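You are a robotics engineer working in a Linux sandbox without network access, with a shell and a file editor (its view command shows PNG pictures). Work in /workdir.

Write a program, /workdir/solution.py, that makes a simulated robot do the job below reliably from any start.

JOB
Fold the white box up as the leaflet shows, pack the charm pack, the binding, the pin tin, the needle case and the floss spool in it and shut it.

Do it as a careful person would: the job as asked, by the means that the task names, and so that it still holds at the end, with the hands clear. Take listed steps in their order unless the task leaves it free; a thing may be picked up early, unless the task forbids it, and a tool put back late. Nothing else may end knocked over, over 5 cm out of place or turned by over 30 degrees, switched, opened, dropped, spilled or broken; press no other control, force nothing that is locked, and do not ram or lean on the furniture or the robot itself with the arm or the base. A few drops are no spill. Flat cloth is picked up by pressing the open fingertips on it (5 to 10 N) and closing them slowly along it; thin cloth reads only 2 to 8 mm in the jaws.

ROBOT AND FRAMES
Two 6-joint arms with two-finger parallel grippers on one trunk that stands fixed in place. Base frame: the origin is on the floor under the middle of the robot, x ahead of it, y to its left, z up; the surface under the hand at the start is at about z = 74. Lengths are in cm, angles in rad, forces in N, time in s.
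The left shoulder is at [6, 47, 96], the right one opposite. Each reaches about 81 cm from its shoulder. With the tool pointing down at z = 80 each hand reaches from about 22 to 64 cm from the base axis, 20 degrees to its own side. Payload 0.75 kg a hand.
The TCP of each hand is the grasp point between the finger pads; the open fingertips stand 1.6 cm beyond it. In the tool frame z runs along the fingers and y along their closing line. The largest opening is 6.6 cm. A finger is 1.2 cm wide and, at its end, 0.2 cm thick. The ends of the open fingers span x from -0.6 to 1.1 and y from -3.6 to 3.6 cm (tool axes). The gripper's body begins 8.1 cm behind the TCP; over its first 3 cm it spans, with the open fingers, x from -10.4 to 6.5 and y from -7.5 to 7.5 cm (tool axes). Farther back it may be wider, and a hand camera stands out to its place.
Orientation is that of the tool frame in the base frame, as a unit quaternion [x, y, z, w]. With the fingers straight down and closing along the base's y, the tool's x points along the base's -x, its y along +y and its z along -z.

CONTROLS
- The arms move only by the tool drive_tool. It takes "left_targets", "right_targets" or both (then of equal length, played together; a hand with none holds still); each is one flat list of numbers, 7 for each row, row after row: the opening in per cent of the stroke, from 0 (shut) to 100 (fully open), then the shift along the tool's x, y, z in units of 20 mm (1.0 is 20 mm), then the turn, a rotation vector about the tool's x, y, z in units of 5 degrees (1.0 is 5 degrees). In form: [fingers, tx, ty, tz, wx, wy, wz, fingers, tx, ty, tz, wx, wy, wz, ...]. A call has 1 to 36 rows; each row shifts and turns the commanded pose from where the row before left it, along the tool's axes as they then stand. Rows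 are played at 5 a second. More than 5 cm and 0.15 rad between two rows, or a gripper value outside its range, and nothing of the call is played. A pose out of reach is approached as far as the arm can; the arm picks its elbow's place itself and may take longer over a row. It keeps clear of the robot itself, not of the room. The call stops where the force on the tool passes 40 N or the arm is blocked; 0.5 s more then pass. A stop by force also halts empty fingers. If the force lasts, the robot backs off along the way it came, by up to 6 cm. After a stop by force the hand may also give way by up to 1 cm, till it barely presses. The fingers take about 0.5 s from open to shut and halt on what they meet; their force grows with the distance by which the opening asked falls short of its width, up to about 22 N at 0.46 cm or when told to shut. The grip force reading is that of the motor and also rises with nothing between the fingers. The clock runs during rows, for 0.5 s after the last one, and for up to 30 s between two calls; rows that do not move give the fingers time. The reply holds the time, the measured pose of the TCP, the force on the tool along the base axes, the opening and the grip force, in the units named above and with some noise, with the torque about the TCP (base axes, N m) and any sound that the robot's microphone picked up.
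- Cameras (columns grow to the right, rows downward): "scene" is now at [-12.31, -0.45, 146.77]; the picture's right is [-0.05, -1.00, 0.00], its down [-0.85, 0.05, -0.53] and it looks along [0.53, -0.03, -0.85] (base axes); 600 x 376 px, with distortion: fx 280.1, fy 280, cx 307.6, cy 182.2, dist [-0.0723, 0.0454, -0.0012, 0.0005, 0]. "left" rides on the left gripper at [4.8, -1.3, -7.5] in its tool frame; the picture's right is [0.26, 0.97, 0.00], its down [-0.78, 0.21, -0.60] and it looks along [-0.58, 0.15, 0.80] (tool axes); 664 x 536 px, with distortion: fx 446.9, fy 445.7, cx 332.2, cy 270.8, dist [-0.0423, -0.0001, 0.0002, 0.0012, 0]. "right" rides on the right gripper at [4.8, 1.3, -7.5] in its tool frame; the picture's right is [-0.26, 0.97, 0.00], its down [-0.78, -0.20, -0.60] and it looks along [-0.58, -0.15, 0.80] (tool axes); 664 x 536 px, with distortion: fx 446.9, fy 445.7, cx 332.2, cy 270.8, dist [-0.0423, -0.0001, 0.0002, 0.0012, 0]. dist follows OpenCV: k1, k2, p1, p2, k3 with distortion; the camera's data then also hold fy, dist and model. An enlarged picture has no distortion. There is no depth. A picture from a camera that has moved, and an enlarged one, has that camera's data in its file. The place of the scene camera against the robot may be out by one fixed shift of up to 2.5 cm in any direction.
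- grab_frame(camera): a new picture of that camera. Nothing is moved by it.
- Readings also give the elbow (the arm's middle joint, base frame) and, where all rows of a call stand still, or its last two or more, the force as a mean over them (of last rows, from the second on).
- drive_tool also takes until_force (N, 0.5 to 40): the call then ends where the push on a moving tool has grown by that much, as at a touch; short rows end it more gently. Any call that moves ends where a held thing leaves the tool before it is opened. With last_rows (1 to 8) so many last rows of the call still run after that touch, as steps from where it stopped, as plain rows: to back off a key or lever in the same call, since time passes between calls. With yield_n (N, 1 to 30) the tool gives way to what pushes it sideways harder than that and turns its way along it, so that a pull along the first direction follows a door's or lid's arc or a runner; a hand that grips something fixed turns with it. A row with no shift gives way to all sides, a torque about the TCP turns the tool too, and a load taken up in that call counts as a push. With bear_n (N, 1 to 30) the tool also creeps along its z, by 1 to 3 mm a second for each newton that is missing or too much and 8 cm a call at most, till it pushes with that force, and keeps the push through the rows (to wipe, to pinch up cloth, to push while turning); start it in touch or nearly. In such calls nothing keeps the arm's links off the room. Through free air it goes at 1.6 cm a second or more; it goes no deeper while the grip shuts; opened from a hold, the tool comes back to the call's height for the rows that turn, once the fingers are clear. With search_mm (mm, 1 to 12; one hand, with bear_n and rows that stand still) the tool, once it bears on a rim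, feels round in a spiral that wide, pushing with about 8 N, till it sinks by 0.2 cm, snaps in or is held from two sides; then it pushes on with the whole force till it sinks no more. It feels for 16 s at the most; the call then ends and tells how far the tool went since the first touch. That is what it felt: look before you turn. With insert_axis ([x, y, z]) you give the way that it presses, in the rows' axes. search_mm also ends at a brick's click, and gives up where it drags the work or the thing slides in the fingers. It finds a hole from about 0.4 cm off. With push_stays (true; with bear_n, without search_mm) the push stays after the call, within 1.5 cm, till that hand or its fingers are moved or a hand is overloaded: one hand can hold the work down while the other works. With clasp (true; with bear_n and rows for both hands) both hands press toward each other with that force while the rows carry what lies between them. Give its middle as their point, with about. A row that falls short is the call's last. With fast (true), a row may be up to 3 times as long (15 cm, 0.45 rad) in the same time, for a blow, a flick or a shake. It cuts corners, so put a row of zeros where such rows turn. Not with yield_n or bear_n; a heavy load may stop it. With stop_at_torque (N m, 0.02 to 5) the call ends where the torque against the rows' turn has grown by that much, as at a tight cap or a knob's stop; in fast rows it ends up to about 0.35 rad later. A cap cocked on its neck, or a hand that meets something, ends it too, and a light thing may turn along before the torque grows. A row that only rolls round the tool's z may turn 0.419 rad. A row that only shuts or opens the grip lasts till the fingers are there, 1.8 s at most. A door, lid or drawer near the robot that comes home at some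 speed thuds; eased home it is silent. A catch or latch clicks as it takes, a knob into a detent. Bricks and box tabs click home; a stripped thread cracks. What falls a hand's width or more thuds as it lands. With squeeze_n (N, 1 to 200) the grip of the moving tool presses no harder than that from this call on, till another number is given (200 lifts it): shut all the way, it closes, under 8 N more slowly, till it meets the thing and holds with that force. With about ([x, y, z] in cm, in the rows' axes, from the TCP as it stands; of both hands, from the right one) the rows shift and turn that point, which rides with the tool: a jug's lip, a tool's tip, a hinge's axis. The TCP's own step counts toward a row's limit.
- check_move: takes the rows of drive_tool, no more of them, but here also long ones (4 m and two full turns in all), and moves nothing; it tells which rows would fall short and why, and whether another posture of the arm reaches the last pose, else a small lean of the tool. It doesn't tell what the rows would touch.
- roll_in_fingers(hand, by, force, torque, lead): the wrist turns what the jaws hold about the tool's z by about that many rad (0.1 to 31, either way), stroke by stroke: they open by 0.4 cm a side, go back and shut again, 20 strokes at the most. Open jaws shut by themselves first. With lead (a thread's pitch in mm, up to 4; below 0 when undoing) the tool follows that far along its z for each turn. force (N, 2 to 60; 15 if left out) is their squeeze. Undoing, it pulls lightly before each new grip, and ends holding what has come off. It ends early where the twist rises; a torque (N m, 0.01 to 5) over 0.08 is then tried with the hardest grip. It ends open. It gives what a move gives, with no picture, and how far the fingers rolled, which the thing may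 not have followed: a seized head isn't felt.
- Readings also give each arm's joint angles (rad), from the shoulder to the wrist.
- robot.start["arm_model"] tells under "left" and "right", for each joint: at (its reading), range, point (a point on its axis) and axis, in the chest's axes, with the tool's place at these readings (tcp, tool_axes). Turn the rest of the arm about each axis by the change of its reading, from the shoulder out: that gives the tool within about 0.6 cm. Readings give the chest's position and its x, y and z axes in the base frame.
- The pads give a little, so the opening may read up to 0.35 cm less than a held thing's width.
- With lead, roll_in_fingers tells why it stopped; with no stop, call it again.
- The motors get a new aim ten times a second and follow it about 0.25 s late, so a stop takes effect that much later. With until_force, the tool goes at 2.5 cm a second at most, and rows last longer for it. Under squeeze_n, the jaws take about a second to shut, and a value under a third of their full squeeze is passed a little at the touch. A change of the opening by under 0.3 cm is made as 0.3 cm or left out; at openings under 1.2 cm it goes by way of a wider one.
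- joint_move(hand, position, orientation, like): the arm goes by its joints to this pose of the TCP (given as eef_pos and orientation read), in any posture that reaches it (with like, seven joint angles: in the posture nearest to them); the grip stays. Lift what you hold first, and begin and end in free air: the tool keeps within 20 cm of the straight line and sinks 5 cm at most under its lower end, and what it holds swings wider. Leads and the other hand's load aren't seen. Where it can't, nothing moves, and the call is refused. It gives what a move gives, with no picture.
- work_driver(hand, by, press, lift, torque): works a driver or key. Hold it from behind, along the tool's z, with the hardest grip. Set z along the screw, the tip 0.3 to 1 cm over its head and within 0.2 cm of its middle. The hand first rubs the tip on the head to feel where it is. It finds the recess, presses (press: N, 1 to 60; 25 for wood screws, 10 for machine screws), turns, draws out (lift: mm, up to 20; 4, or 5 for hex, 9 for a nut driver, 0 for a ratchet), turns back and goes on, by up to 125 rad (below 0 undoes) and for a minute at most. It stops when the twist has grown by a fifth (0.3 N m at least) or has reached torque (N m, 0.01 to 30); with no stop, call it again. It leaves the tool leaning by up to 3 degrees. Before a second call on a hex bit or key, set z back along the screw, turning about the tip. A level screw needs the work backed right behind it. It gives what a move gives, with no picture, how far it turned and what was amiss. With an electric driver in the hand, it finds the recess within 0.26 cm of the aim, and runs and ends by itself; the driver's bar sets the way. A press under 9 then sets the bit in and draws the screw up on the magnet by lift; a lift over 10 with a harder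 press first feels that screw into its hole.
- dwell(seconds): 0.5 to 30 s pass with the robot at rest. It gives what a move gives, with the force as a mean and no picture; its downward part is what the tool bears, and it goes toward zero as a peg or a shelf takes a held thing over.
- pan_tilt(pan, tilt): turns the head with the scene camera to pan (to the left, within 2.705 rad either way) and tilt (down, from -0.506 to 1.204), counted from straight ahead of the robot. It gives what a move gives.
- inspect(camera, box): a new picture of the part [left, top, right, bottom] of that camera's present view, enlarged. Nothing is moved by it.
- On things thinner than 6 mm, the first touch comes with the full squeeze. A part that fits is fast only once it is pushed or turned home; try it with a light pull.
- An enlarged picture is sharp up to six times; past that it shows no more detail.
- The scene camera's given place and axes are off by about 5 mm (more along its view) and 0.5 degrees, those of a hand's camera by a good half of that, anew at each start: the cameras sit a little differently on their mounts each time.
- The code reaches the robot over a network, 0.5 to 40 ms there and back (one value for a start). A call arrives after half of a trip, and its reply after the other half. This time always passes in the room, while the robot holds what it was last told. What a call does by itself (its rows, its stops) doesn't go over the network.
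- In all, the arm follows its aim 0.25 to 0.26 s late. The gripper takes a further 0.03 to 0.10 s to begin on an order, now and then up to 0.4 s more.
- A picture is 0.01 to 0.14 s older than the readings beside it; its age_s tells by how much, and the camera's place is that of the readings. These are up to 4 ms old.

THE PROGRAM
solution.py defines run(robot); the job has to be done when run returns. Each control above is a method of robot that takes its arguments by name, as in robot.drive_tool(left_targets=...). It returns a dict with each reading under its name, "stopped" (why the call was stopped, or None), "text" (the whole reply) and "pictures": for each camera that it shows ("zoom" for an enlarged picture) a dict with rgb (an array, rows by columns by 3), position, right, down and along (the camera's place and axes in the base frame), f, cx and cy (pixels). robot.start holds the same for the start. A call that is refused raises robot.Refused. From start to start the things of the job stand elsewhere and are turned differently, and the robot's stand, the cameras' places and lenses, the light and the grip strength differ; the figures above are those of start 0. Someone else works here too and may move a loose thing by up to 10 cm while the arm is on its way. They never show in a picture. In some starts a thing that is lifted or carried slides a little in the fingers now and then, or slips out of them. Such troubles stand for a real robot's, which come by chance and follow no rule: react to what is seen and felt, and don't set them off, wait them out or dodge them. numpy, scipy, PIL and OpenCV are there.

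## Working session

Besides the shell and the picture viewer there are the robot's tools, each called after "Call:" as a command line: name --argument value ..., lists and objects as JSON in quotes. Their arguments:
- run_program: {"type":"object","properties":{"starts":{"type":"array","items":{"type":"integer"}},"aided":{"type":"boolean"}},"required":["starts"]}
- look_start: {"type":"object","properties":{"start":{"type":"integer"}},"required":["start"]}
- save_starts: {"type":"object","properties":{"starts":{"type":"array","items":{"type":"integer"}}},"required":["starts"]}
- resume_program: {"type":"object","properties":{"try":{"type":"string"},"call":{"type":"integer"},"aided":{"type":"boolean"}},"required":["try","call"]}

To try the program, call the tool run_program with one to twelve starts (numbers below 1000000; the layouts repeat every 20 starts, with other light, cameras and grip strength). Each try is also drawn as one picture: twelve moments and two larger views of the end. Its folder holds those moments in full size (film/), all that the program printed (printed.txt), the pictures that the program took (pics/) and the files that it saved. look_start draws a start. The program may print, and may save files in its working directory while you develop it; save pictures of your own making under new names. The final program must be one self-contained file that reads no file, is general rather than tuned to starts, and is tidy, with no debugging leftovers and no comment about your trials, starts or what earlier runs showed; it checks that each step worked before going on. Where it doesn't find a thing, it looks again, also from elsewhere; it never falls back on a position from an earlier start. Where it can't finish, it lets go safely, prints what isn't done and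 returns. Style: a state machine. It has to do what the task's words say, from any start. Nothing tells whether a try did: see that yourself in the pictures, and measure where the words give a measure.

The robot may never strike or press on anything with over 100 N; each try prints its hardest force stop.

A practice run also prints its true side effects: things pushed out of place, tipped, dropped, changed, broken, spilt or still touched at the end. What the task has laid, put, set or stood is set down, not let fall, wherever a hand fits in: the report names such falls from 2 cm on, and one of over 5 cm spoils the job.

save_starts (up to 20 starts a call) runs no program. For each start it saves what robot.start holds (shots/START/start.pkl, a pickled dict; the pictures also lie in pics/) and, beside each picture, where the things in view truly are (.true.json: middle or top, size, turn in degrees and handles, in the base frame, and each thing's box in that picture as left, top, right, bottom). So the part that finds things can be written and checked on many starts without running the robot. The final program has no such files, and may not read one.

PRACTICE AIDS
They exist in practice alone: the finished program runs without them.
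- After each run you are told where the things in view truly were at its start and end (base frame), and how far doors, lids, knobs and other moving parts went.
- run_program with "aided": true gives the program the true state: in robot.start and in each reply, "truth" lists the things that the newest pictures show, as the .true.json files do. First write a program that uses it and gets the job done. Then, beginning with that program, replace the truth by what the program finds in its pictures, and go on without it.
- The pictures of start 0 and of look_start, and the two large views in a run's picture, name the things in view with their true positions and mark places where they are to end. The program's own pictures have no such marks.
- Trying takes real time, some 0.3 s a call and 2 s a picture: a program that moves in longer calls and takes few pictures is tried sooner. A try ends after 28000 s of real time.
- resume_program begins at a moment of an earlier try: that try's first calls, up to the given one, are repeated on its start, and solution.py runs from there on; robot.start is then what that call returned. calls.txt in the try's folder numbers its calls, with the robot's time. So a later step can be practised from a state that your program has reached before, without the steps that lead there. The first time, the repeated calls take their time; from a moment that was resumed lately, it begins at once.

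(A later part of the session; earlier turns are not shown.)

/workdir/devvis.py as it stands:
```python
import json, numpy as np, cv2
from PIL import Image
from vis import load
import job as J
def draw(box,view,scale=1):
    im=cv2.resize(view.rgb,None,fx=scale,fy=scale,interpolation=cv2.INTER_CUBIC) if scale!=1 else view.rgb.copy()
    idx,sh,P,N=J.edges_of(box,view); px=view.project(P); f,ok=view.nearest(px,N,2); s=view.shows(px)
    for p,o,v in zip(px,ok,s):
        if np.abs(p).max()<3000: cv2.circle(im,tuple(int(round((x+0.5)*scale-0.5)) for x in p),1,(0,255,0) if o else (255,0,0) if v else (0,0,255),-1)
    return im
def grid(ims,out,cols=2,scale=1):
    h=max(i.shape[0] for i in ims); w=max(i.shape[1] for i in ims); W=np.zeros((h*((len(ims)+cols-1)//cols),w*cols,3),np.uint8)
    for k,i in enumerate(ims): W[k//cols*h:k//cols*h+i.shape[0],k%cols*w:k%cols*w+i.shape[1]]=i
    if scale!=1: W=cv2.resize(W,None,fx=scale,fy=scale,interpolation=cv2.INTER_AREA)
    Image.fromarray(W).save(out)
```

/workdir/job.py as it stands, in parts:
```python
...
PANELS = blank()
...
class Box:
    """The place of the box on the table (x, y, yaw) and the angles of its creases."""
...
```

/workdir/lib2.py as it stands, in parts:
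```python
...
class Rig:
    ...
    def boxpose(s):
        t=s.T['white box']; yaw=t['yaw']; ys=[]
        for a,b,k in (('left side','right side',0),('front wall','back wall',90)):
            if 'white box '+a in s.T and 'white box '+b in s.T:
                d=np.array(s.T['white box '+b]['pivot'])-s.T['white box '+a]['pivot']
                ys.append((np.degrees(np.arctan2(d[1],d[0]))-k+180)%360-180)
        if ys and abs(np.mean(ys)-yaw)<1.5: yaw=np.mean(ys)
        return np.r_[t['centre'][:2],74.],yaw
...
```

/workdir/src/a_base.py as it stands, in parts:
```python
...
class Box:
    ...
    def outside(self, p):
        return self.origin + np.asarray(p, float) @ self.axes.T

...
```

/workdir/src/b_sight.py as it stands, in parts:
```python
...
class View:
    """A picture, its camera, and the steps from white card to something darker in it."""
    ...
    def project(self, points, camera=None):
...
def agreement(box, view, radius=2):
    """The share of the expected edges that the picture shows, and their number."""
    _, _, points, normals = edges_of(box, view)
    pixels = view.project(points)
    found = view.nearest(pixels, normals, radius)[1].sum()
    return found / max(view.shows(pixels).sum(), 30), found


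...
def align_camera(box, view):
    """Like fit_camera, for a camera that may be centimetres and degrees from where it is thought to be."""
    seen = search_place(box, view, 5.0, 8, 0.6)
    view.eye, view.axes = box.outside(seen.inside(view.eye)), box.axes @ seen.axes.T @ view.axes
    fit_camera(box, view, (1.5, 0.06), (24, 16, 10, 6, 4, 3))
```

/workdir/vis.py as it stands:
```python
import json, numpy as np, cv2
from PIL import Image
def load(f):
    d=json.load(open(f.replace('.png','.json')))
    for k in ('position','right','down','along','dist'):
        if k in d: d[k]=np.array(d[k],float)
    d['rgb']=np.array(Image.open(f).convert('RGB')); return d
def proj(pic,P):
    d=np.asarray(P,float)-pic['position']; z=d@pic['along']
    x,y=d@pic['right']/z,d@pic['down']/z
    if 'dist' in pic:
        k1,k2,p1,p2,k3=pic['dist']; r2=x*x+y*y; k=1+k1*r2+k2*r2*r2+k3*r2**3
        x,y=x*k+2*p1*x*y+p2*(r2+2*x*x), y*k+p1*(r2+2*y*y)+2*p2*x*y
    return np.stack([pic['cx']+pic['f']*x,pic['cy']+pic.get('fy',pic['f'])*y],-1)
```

View /workdir/v/m.png

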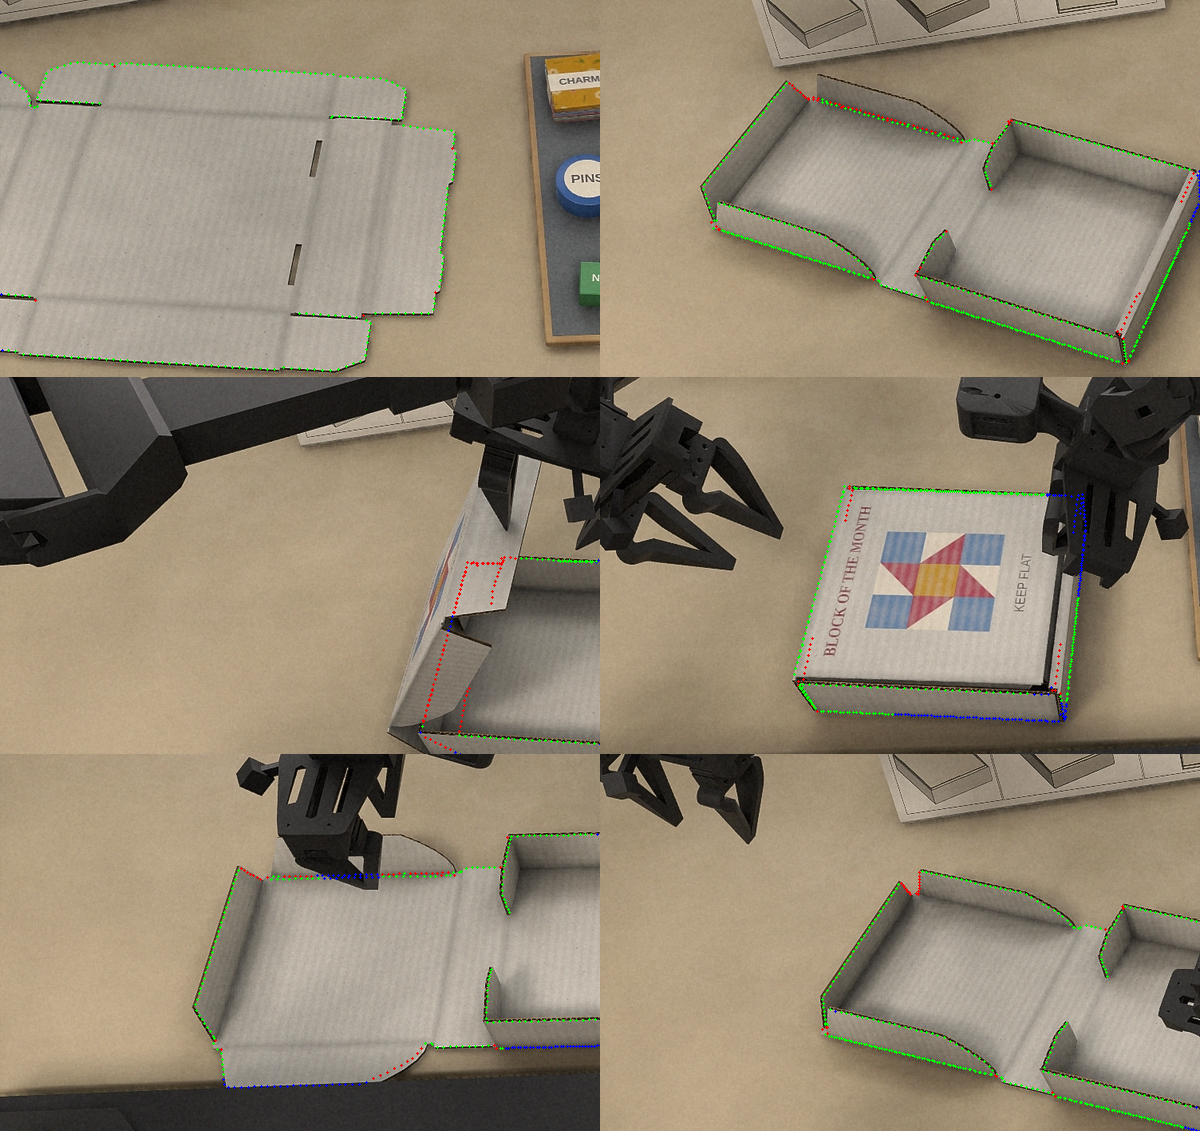

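```bash
cd /workdir && cat > t.py <<'E'
from devvis import *
import time,flat,glob
np.set_printoptions(precision=2,suppress=True)
ims=[]
for s,fs in ((0,['004_start0/pics/006_zoom.png','004_start0/pics/008_left.png']),(3,['004_start3/pics/008_left.png','004_start3/pics/027_left.png'])):
  c,R=flat.boxpose(s); true=J.Box((c[0],c[1],np.degrees(np.arctan2(R[1,0],R[0,0]))))
  for f in fs:
    try: v=J.View(load('runs/'+f))
    except Exception as e: print(e); continue
    J.align_camera(true,v); print(f,J.agreement(true,v))
    k=25; uu,vv=np.meshgrid(np.arange(-14,14,1/k),np.arange(38,13,-1/k))
    px=v.project(true.outside(np.stack([uu,vv,uu*0+0.3],-1))).astype(np.float32)
    im=cv2.remap(v.rgb,px[...,0],px[...,1],cv2.INTER_CUBIC)
    for n,p in J.PANELS.items():
        for a in p.corners: cv2.circle(im,(int(round((a[0]+14)*k)),int(round((38-a[1])*k))),2,(255,0,0),-1)
    for y in range(14,38): cv2.line(im,(0,(38-y)*k),(8,(38-y)*k),(0,0,255)); 
    ims.append(im)
grid(ims,'v/m.png')
E
python3 t.py
```

```text
004_start0/pics/006_zoom.png (np.float64(0.9871244635193133), np.int64(230))
004_start0/pics/008_left.png (np.float64(0.9428571428571428), np.int64(132))
004_start3/pics/008_left.png (np.float64(0.9696969696969697), np.int64(96))
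004_start3/pics/027_left.png (np.float64(0.875), np.int64(49))
```

View /workdir/v/m.png

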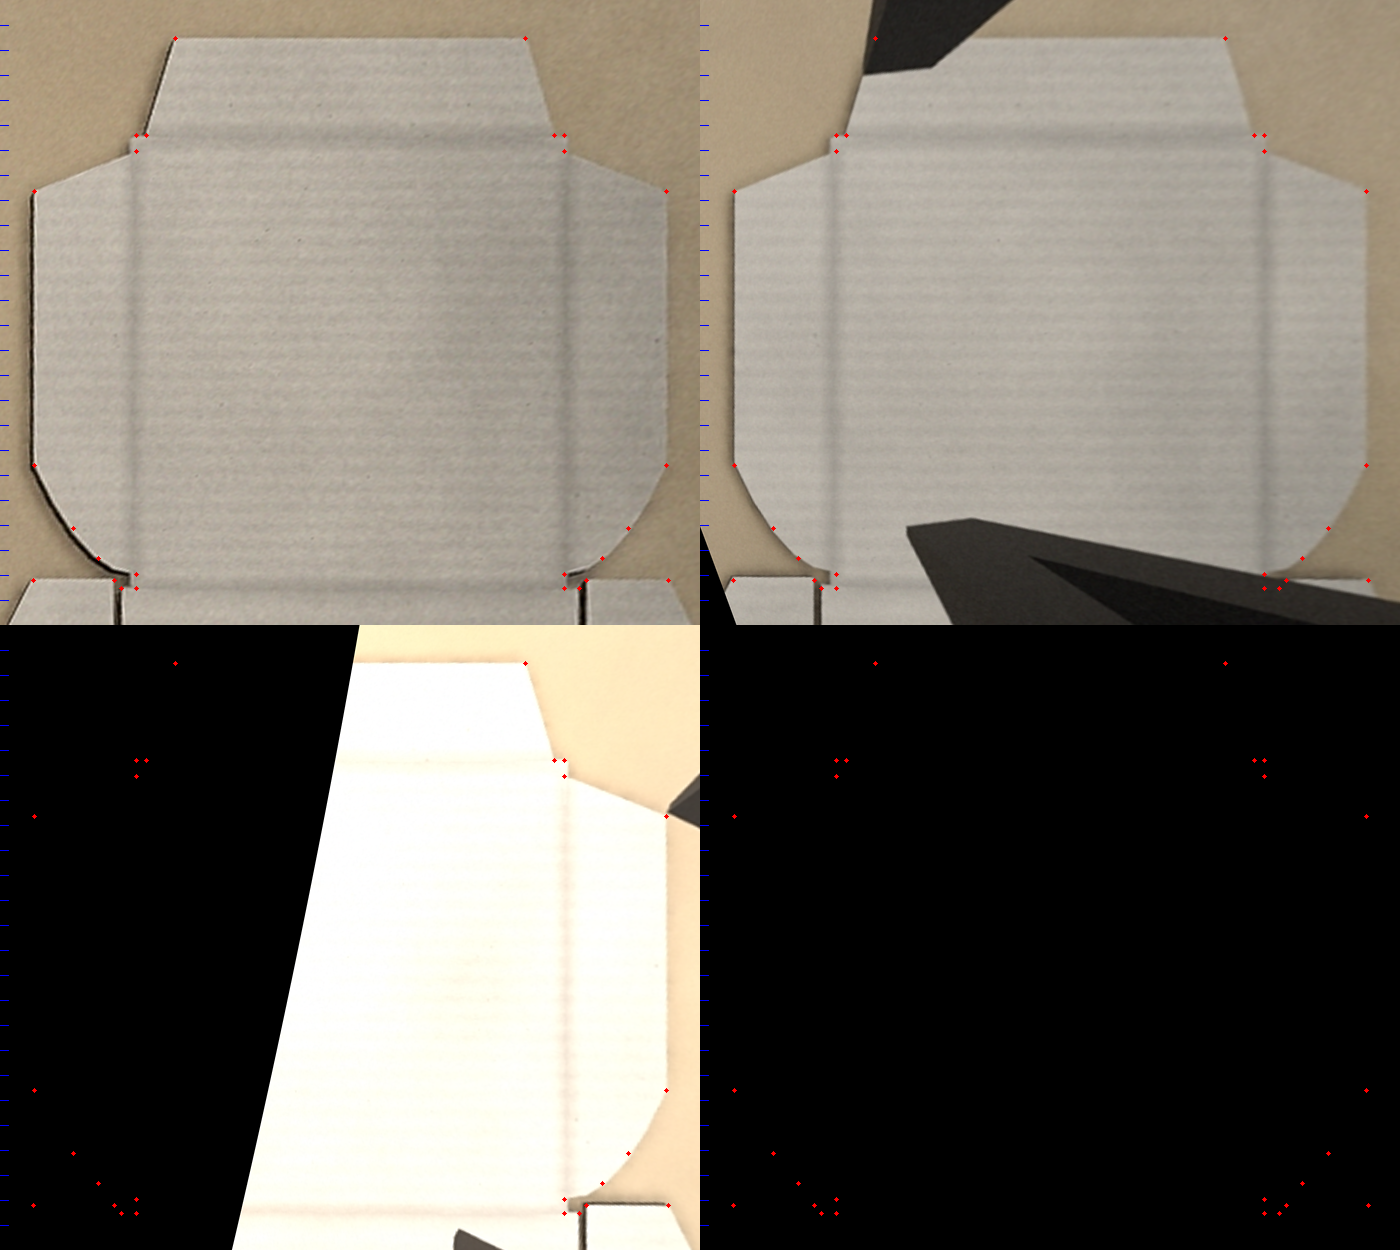

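```bash
cd /workdir && ls -la && ls src && wc -l *.py src/*.py
```

```text
total 360
drwxr-xr-x  9 agent agent   4096 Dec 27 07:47 .
drwxr-xr-x 22 root  root    4096 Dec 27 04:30 ..
drwxr-xr-x  2 agent agent   4096 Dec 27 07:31 __pycache__
-rw-r--r--  1 agent agent    125 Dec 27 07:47 build.py
-rw-r--r--  1 agent agent    904 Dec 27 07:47 devvis.py
-rw-r--r--  1 agent agent 137776 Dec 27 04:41 fits4.pkl
-rw-r--r--  1 agent agent   4099 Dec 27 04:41 flat.py
-rw-r--r--  1 agent agent  17166 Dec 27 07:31 fold.py
-rw-r--r--  1 agent agent   1131 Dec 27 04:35 geo.py
-rw-r--r--  1 agent agent  16098 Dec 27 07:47 job.py
-rw-r--r--  1 agent agent   1616 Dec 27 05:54 kin.py
-rw-r--r--  1 agent agent   7680 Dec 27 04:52 lib.py
-rw-r--r--  1 agent agent   6446 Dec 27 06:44 lib2.py
-rw-r--r--  1 agent agent   4568 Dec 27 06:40 lib3.py
-rw-r--r--  1 agent agent    631 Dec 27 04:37 mont.py
drwxr-xr-x  2 agent agent   4096 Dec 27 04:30 pics
drwxr-xr-x 65 agent agent   4096 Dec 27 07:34 runs
-rw-r--r--  1 agent agent   1675 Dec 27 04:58 sag.py
-rw-r--r--  1 agent agent    218 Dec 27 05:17 short.py
drwxr-xr-x 22 agent agent   4096 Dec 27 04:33 shots
-rw-r--r--  1 agent agent   1574 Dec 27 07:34 solution.py
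drwxr-xr-x  2 agent agent   4096 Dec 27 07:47 src
drwxr-xr-x  3 agent agent   4096 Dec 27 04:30 start0
-rw-r--r--  1 agent agent    958 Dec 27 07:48 t.py
-rw-r--r--  1 agent agent   2254 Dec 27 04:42 t2.py
-rw-r--r--  1 agent agent   1348 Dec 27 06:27 t_fr.py
-rw-r--r--  1 agent agent    989 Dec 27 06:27 t_fr2.py
-rw-r--r--  1 agent agent  53480 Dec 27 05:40 trk.pkl
-rw-r--r--  1 agent agent   1215 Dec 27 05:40 trk.py
-rw-r--r--  1 agent agent   1894 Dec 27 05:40 trk2.py
drwxr-xr-x  2 agent agent   4096 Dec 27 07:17 v
-rw-r--r--  1 agent agent    643 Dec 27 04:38 vis.py
a_base.py
b_sight.py
    2 build.py
   15 devvis.py
   73 flat.py
  290 fold.py
   21 geo.py
  351 job.py
   31 kin.py
  142 lib.py
  116 lib2.py
   87 lib3.py
   13 mont.py
   30 sag.py
    4 short.py
   39 solution.py
   18 t.py
   37 t2.py
   22 t_fr.py
   18 t_fr2.py
   19 trk.py
   33 trk2.py
   14 vis.py
  175 src/a_base.py
  176 src/b_sight.py
 1726 total
```

```bash
cd /workdir && cat src/a_base.py src/b_sight.py build.py devvis.py
```

```text
"""Folds the white mailer box, packs the quilting kit into it and shuts the lid.

Lengths are in cm, forces in N and angles in degrees (joint angles in rad). Moves are planned in the
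box frame: its origin lies on the table under the middle of the floor panel, U points to the right
side wall, V to the lid. Hand poses are those of the point between the fingertips.
"""
from collections import namedtuple

import cv2
import numpy as np
from scipy.ndimage import map_coordinates
from scipy.optimize import least_squares
from scipy.spatial.transform import Rotation

TABLE = 74.0
U, V, UP = np.eye(3)


class Trouble(Exception):
    """A step could not be done."""


def cosd(angle):
    return np.cos(np.radians(angle))


def sind(angle):
    return np.sin(np.radians(angle))


def vec(*parts):
    return np.array(parts, float)


def unit(a):
    return a / np.maximum(np.linalg.norm(a, axis=-1, keepdims=True), 1e-9)


def spin(rotvec):
    """Rotation matrix of a rotation vector in rad."""
    return cv2.Rodrigues(np.asarray(rotvec, float))[0]


def turn(axis, angle):
    return spin(np.radians(angle) * axis)


def rotvec(matrix):
    return Rotation.from_matrix(matrix).as_rotvec()


def steps(first, last, size):
    """Values after 'first' up to 'last', at most 'size' apart."""
    return np.linspace(first, last, int(np.ceil(abs(last - first) / size - 1e-9) or 1) + 1)[1:]


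# ---------------------------------------------------------------- the box

HALF_CARD = 0.15
Panel = namedtuple('Panel', 'parent hinge out corners cut')


def blank():
    """The panels of the flat blank. 'cut' tells which sides of the outline are cut and not creased."""
    def both_halves(half):
        return half + [(-u, v) for u, v in reversed(half)]

    table = {
        'floor': (None, 0, V, both_halves([(9.15, -9.66), (9.15, 9.66)]), '0000'),
        'front': ('floor', 9.66, -V, both_halves([(9.25, -14.45), (9.25, -9.66)]), '1010'),
        'top': ('front', 14.45, -V, both_halves([(8.9, -15.12), (8.9, -14.45)]), '1010'),
        'inner': ('top', 15.12, -V, both_halves([(8.55, -19.6), (8.86, -15.12)]), '1011'),
        'back': ('floor', 9.66, V, both_halves([(9.15, 9.66), (9.15, 14.46)]), '1010'),
        'lid': ('back', 14.46, V, both_halves([(8.58, 14.46), (8.58, 32.6)]), '0000'),
        'tuck': ('lid', 32.6, V, both_halves([(8.15, 32.6), (7.0, 36.5)]), '1110'),
    }
    for side, s in (('left', -1), ('right', 1)):
        for name, parent, hinge, out, corners, cut in (
                ('side', 'floor', 9.15, s * U, [(9.15, -9.3), (13.95, -9.3), (13.95, 9.3), (9.15, 9.3)], '0100'),
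                ('front ear', side + ' side', 9.3, -V,
                 [(9.45, -9.3), (9.45, -15.2), (12.7, -15.2), (13.75, -13.2), (13.75, -9.3)], '11110'),
                ('back ear', side + ' side', 9.3, V,
                 [(9.45, 9.3), (13.75, 9.3), (13.75, 12.85), (12.7, 14.78), (9.45, 14.78)], '01111'),
                ('wing', 'lid', 8.58, s * U,
                 [(8.58, 15.05), (10.1, 15.7), (11.1, 16.9), (12.65, 19.4), (12.65, 30.35), (8.58, 31.97)], '111110')):
            table[f'{side} {name}'] = (parent, hinge, out, [(s * u, v) for u, v in corners], cut)
    for s in (-1, 1):
        table[f'tab {s}'] = ('inner', 19.6, -V, [(s * u, v) for u, v in (
            (3.2, -19.6), (3.35, -19.88), (6.55, -19.88), (6.7, -19.6))], '1110')
    return {name: Panel(parent, hinge * out + HALF_CARD * UP, out, np.array(corners, float), cut)
            for name, (parent, hinge, out, corners, cut) in table.items()}


PANELS = blank()
CREASES = [name for name, panel in PANELS.items() if panel.parent and not name.startswith('tab')]


def outlines():
    """Points along all panel outlines, and the half planes that bound each panel."""
    points, bounds = [], np.zeros((len(PANELS), 6, 3))
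    for k, panel in enumerate(PANELS.values()):
        for i, (a, b) in enumerate(zip(panel.corners, np.roll(panel.corners, -1, 0))):
            length, along = np.linalg.norm(b - a), unit(b - a)
            out = vec(along[1], -along[0])
            out *= np.sign(out @ (a - panel.corners.mean(0)))
            bounds[k, i] = *out, -out @ a
            if length > 1:
                points += [(*(a + along * s), HALF_CARD, *out, 0, k, panel.cut[i] == '1')
                           for s in np.linspace(0.3, length - 0.3, int(length / 0.5))]
    points = np.array(points)
    return points[:, :3], points[:, 3:6], points[:, 6].astype(int), points[:, 7] > 0, bounds


RIM, RIM_OUT, RIM_PANEL, RIM_CUT, BOUNDS = outlines()


class Box:
    """The place of the box on the table (x, y, yaw) and the angles of its creases."""

    def __init__(self, place, angles=()):
        self.place = np.array(place, float)
        self.angle = {**dict.fromkeys(CREASES, 0.0), **dict(angles)}

    @property
    def origin(self):
        return vec(*self.place[:2], TABLE)

    @property
    def axes(self):
        return turn(UP, self.place[2])

    def outside(self, p):
        return self.origin + np.asarray(p, float) @ self.axes.T

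    def inside(self, p):
        return (p - self.origin) @ self.axes

    def frames(self):
        """Turn and shift that take each panel from the flat blank to the base frame."""
        done = {None: (self.axes, self.origin)}
        for name, panel in PANELS.items():
            R, t = done[panel.parent]
            fold = turn(vec(panel.out[1], -panel.out[0], 0), self.angle.get(name, 0.0))
            done[name] = R @ fold, t + R @ (panel.hinge - fold @ panel.hinge)
        return (np.array([done[name][i] for name in PANELS]) for i in (0, 1))

    def rim(self):
        R, t = self.frames()
        return np.einsum('nij,nj->ni', R[RIM_PANEL], RIM) + t[RIM_PANEL]

    def rim_seen(self, eye):
        """The rim points that show as an edge from 'eye': index, shift to that edge, outward direction."""
        R, t = self.frames()
        points = self.rim()
        out, face = np.einsum('nij,nj->ni', R[RIM_PANEL], RIM_OUT), R[RIM_PANEL, :, 2]
        sight, along = unit(points - eye), np.cross(out, face)
        face = -face * np.sign((face * sight).sum(1))[:, None]
        across = unit(np.cross(sight, along))
        across *= np.sign((across * out).sum(1))[:, None]
        shift = HALF_CARD * np.where(RIM_CUT[:, None], face, across)
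        start = np.einsum('kj,kji->ki', eye - t, R)[:, None]

        def first_hit(targets):
            ray = (targets - eye) @ R
            reach = (HALF_CARD - start[..., 2]) / (ray[..., 2] + 1e-9)
            hit = start[..., :2] + reach[..., None] * ray[..., :2]
            within = (hit @ BOUNDS[..., :2].transpose(0, 2, 1) + BOUNDS[:, None, :, 2]).max(2) <= 0
            within[RIM_PANEL, np.arange(len(RIM))] = False
            return np.where(within & (reach > 0), reach, np.inf).min(0)

        clear = first_hit(points + shift) > 1 - 0.45 / np.linalg.norm(points - eye, axis=1)
        against_table = np.isinf(first_hit(points + shift + 0.25 * across))
        cut_shows = RIM_CUT & ((out * sight).sum(1) < -0.3)
        index = np.flatnonzero(clear & (against_table | cut_shows))
        return index, shift[index], across[index]


# ---------------------------------------------------------------- seeing

class View:
    """A picture, its camera, and the steps from white card to something darker in it."""
    DIRECTIONS = 12

    def __init__(self, picture):
        self.rgb = picture['rgb']
        self.eye = np.array(picture['position'], float)
        self.axes = Rotation.from_matrix(np.array([picture[k] for k in ('right', 'down', 'along')]).T).as_matrix()
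        self.focal = vec(picture['f'], picture.get('fy', picture['f']))
        self.centre = vec(picture['cx'], picture['cy'])
        self.distortion = picture.get('dist', np.zeros(5))
        self.size = np.array(self.rgb.shape[1::-1])
        blue = cv2.GaussianBlur(self.rgb[..., 2].astype(np.float32), (0, 0), 0.8)
        level = np.percentile(blue, 95)
        dark = cv2.morphologyEx((blue < 0.4 * level).astype(np.uint8), cv2.MORPH_OPEN, np.ones((9, 9)))
        self.hidden = cv2.dilate(dark, np.ones((7, 7))) > 0
        white = np.maximum(cv2.dilate(blue, np.ones((5, 5))), 0.6 * level)
        self.fall = [-cv2.Sobel(blue, cv2.CV_32F, *order) / 8 / white * ~self.hidden for order in ((1, 0), (0, 1))]
        self.maps = {}

    def project(self, points, camera=None):
        eye, axes = camera or (self.eye, self.axes)
        local = (points - eye) @ axes
        depth = np.maximum(local[..., 2], 0.5 * np.hypot(local[..., 0], local[..., 1]))
        x, y = local[..., 0] / depth, local[..., 1] / depth
        k1, k2, p1, p2, k3 = self.distortion
        r2 = x * x + y * y
        k = 1 + r2 * (k1 + r2 * (k2 + r2 * k3))
        return self.centre + self.focal * np.stack(
            [x * k + 2 * p1 * x * y + p2 * (r2 + 2 * x * x), y * k + p1 * (r2 + 2 * y * y) + 2 * p2 * x * y], -1)

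    def edge_normals(self, points, across):
        """Directions in the picture that cross the edges at these points outward."""
        pixels = self.project(points)
        along = unit(self.project(points + 0.05 * unit(np.cross(across, points - self.eye))) - pixels)
        normals = along[:, ::-1] * [1, -1]
        return normals * np.sign(((self.project(points + 0.05 * across) - pixels) * normals).sum(1))[:, None]

    def shows(self, pixels):
        index = np.clip(np.rint(pixels), 0, self.size - 1).astype(int)
        return ((pixels > 3) & (pixels < self.size - 4)).all(-1) & ~self.hidden[index[..., 1], index[..., 0]]

    @staticmethod
    def strength(along, aside):
        return np.clip((along - 0.02) / 0.035, 0, 1) * (np.abs(aside) < 0.6 * along)

    def support(self, pixels, normals, slack):
        """How well an edge with these normals shows within 'slack' of these pixels, from 0 to 1."""
        if slack not in self.maps:
            gx, gy = self.fall
            size = 2 * slack + 1
            self.maps[slack] = np.array([
                cv2.blur(cv2.dilate(self.strength(gx * cosd(a) + gy * sind(a), gx * sind(a) - gy * cosd(a))
                                    .astype(np.float32), np.ones((size, size))), (size, size))
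                for a in np.arange(self.DIRECTIONS) * 360 / self.DIRECTIONS])
        index = np.clip(np.rint(pixels), 0, self.size - 1).astype(int)
        way = np.rint(np.arctan2(normals[..., 1], normals[..., 0]) / (2 * np.pi) * self.DIRECTIONS).astype(int)
        return np.where(self.shows(pixels), self.maps[slack][way % self.DIRECTIONS, index[..., 1], index[..., 0]], 0.2)

    def nearest(self, pixels, normals, radius):
        """The edges nearest to these pixels along their normals, and where one was found."""
        offsets = np.arange(-radius - 1, radius + 1.1, 0.5)
        line = pixels[:, None] + offsets[:, None] * normals[:, None]
        gx, gy = (map_coordinates(g, [line[..., 1], line[..., 0]], order=1) for g in self.fall)
        along = gx * normals[:, :1] + gy * normals[:, 1:]
        score = self.strength(along, gx * normals[:, 1:] - gy * normals[:, :1])[:, 2:-2]
        before, here, after = along[:, :-4], along[:, 2:-2], along[:, 4:]
        peak = (here >= along[:, 1:-3]) & (here >= along[:, 3:-1])
        best = (score * peak * (1 - 0.6 * np.abs(offsets[2:-2]) / radius)).argmax(1)
        at = np.arange(len(best)), best
        bend = np.minimum(before[at] - 2 * here[at] + after[at], -1e-6)
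        offset = offsets[2:-2][best] + np.clip(0.5 * (before[at] - after[at]) / bend, -0.5, 0.5)
        return pixels + offset[:, None] * normals, (score * peak)[at] * self.shows(pixels) > 0.3


def edges_of(box, view):
    """Index, shift, place and picture normal of the rim points that should show in this view."""
    index, shift, across = box.rim_seen(view.eye)
    points = box.rim()[index] + shift
    return index, shift, points, view.edge_normals(points, across)


def agreement(box, view, radius=2):
    """The share of the expected edges that the picture shows, and their number."""
    _, _, points, normals = edges_of(box, view)
    pixels = view.project(points)
    found = view.nearest(pixels, normals, radius)[1].sum()
    return found / max(view.shows(pixels).sum(), 30), found


def search_place(box, view, reach, swing, step):
    """The box at the place within 'reach' and 'swing' where its edges suit the picture best."""
    _, _, points, normals = edges_of(box, view)
    keep = np.linalg.norm(view.project(points) - view.size / 2, axis=1) < view.size[0]
    points, normals = (a[keep][::1 + keep.sum() // 250] for a in (points, normals))
    if not len(points):
        return box
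    middle = points.mean(0)
    slack = int(np.ceil(0.7 * step * view.focal[0] / np.median(np.linalg.norm(points - view.eye, axis=1))))
    turn_step = np.degrees(step / np.sqrt(((points - middle) ** 2).sum(1).mean()))
    grid = steps(-reach - step, reach, step)
    shifts = np.array([(x, y, 0) for x in grid for y in grid])
    best = -1, box
    for yaw in steps(-swing - turn_step, swing, turn_step):
        R = turn(UP, yaw)
        pixels = view.project((middle + (points - middle) @ R.T) + shifts[:, None])
        score = view.support(pixels, normals @ R[:2, :2], slack).mean(1)
        if score.max() > best[0]:
            origin = middle + R @ (box.origin - middle) + shifts[score.argmax()]
            best = score.max(), Box((*origin[:2], box.place[2] + yaw), box.angle)
    return best[1]


def search_angle(box, view, crease, low, high):
    """The box with that crease at the angle within the limits that suits the picture best."""
    def score(angle):
        _, _, points, normals = edges_of(Box(box.place, {**box.angle, crease: angle}), view)
        return (view.support(view.project(points), normals, 1) - 0.35).sum()

    return Box(box.place, {**box.angle, crease: max(steps(low - 2.5, high, 2.5), key=score)})


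def fit_edges(view, model, spread, radii):
    """Gauss-Newton fit to the picture's edges. model(x) gives a function from x to pixels, and their normals."""
    x = np.zeros(len(spread))
    for radius in radii:
        place, normals = model(x)
        pixels = place(x)
        found, good = view.nearest(pixels, normals, radius)
        slope = np.array([((place(x + 0.01 * d) - pixels) * normals).sum(1) / 0.01 for d in np.diag(spread)]).T
        miss, now, change = ((pixels - found) * normals).sum(1), x / spread, np.zeros(len(x))
        for _ in range(4):
            weight = good / (1 + ((miss + slope @ change) / (0.4 * radius)) ** 2) ** 2 / (0.5 * radius) ** 2
            change = -np.linalg.solve(slope.T @ (slope * weight[:, None]) + np.eye(len(x)),
                                      slope.T @ (weight * miss) + now)
        x = x + change * spread
    return x


def fit_box(box, view, doubt):
    """Refines place and crease angles; 'doubt' holds the spread of the angles that may have changed."""
    def varied(x):
        return Box(box.place + x[:3], {**box.angle, **{c: box.angle[c] + d for c, d in zip(doubt, x[3:])}})

    def model(x):
        index, shift, _, normals = edges_of(varied(x), view)
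        return lambda y: view.project(varied(y).rim()[index] + shift), normals

    return varied(fit_edges(view, model, vec(1, 1, 3, *doubt.values()), (6, 4, 3, 2)))


def displaced(camera, x):
    return camera[0] + x[:3], spin(x[3:]) @ camera[1]


def fit_camera(box, view, spread, radii):
    """Moves the view's camera to where the box's edges suit its picture."""
    start = view.eye, view.axes

    def model(x):
        view.eye, view.axes = displaced(start, x)
        _, _, points, normals = edges_of(box, view)
        return lambda y: view.project(points, displaced(start, y)), normals

    view.eye, view.axes = displaced(start, fit_edges(view, model, np.repeat(spread, 3), radii))


def align_camera(box, view):
    """Like fit_camera, for a camera that may be centimetres and degrees from where it is thought to be."""
    seen = search_place(box, view, 5.0, 8, 0.6)
    view.eye, view.axes = box.outside(seen.inside(view.eye)), box.axes @ seen.axes.T @ view.axes
    fit_camera(box, view, (1.5, 0.06), (24, 16, 10, 6, 4, 3))
import glob
open('/workdir/job.py','w').write(''.join(open(f).read() for f in sorted(glob.glob('/workdir/src/[a-z]_*.py'))))
import json, numpy as np, cv2
from PIL import Image
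from vis import load
import job as J
def draw(box,view,scale=1):
    im=cv2.resize(view.rgb,None,fx=scale,fy=scale,interpolation=cv2.INTER_CUBIC) if scale!=1 else view.rgb.copy()
    idx,sh,P,N=J.edges_of(box,view); px=view.project(P); f,ok=view.nearest(px,N,2); s=view.shows(px)
    for p,o,v in zip(px,ok,s):
        if np.abs(p).max()<3000: cv2.circle(im,tuple(int(round((x+0.5)*scale-0.5)) for x in p),1,(0,255,0) if o else (255,0,0) if v else (0,0,255),-1)
    return im
def grid(ims,out,cols=2,scale=1):
    h=max(i.shape[0] for i in ims); w=max(i.shape[1] for i in ims); W=np.zeros((h*((len(ims)+cols-1)//cols),w*cols,3),np.uint8)
    for k,i in enumerate(ims): W[k//cols*h:k//cols*h+i.shape[0],k%cols*w:k%cols*w+i.shape[1]]=i
    if scale!=1: W=cv2.resize(W,None,fx=scale,fy=scale,interpolation=cv2.INTER_AREA)
    Image.fromarray(W).save(out)
```

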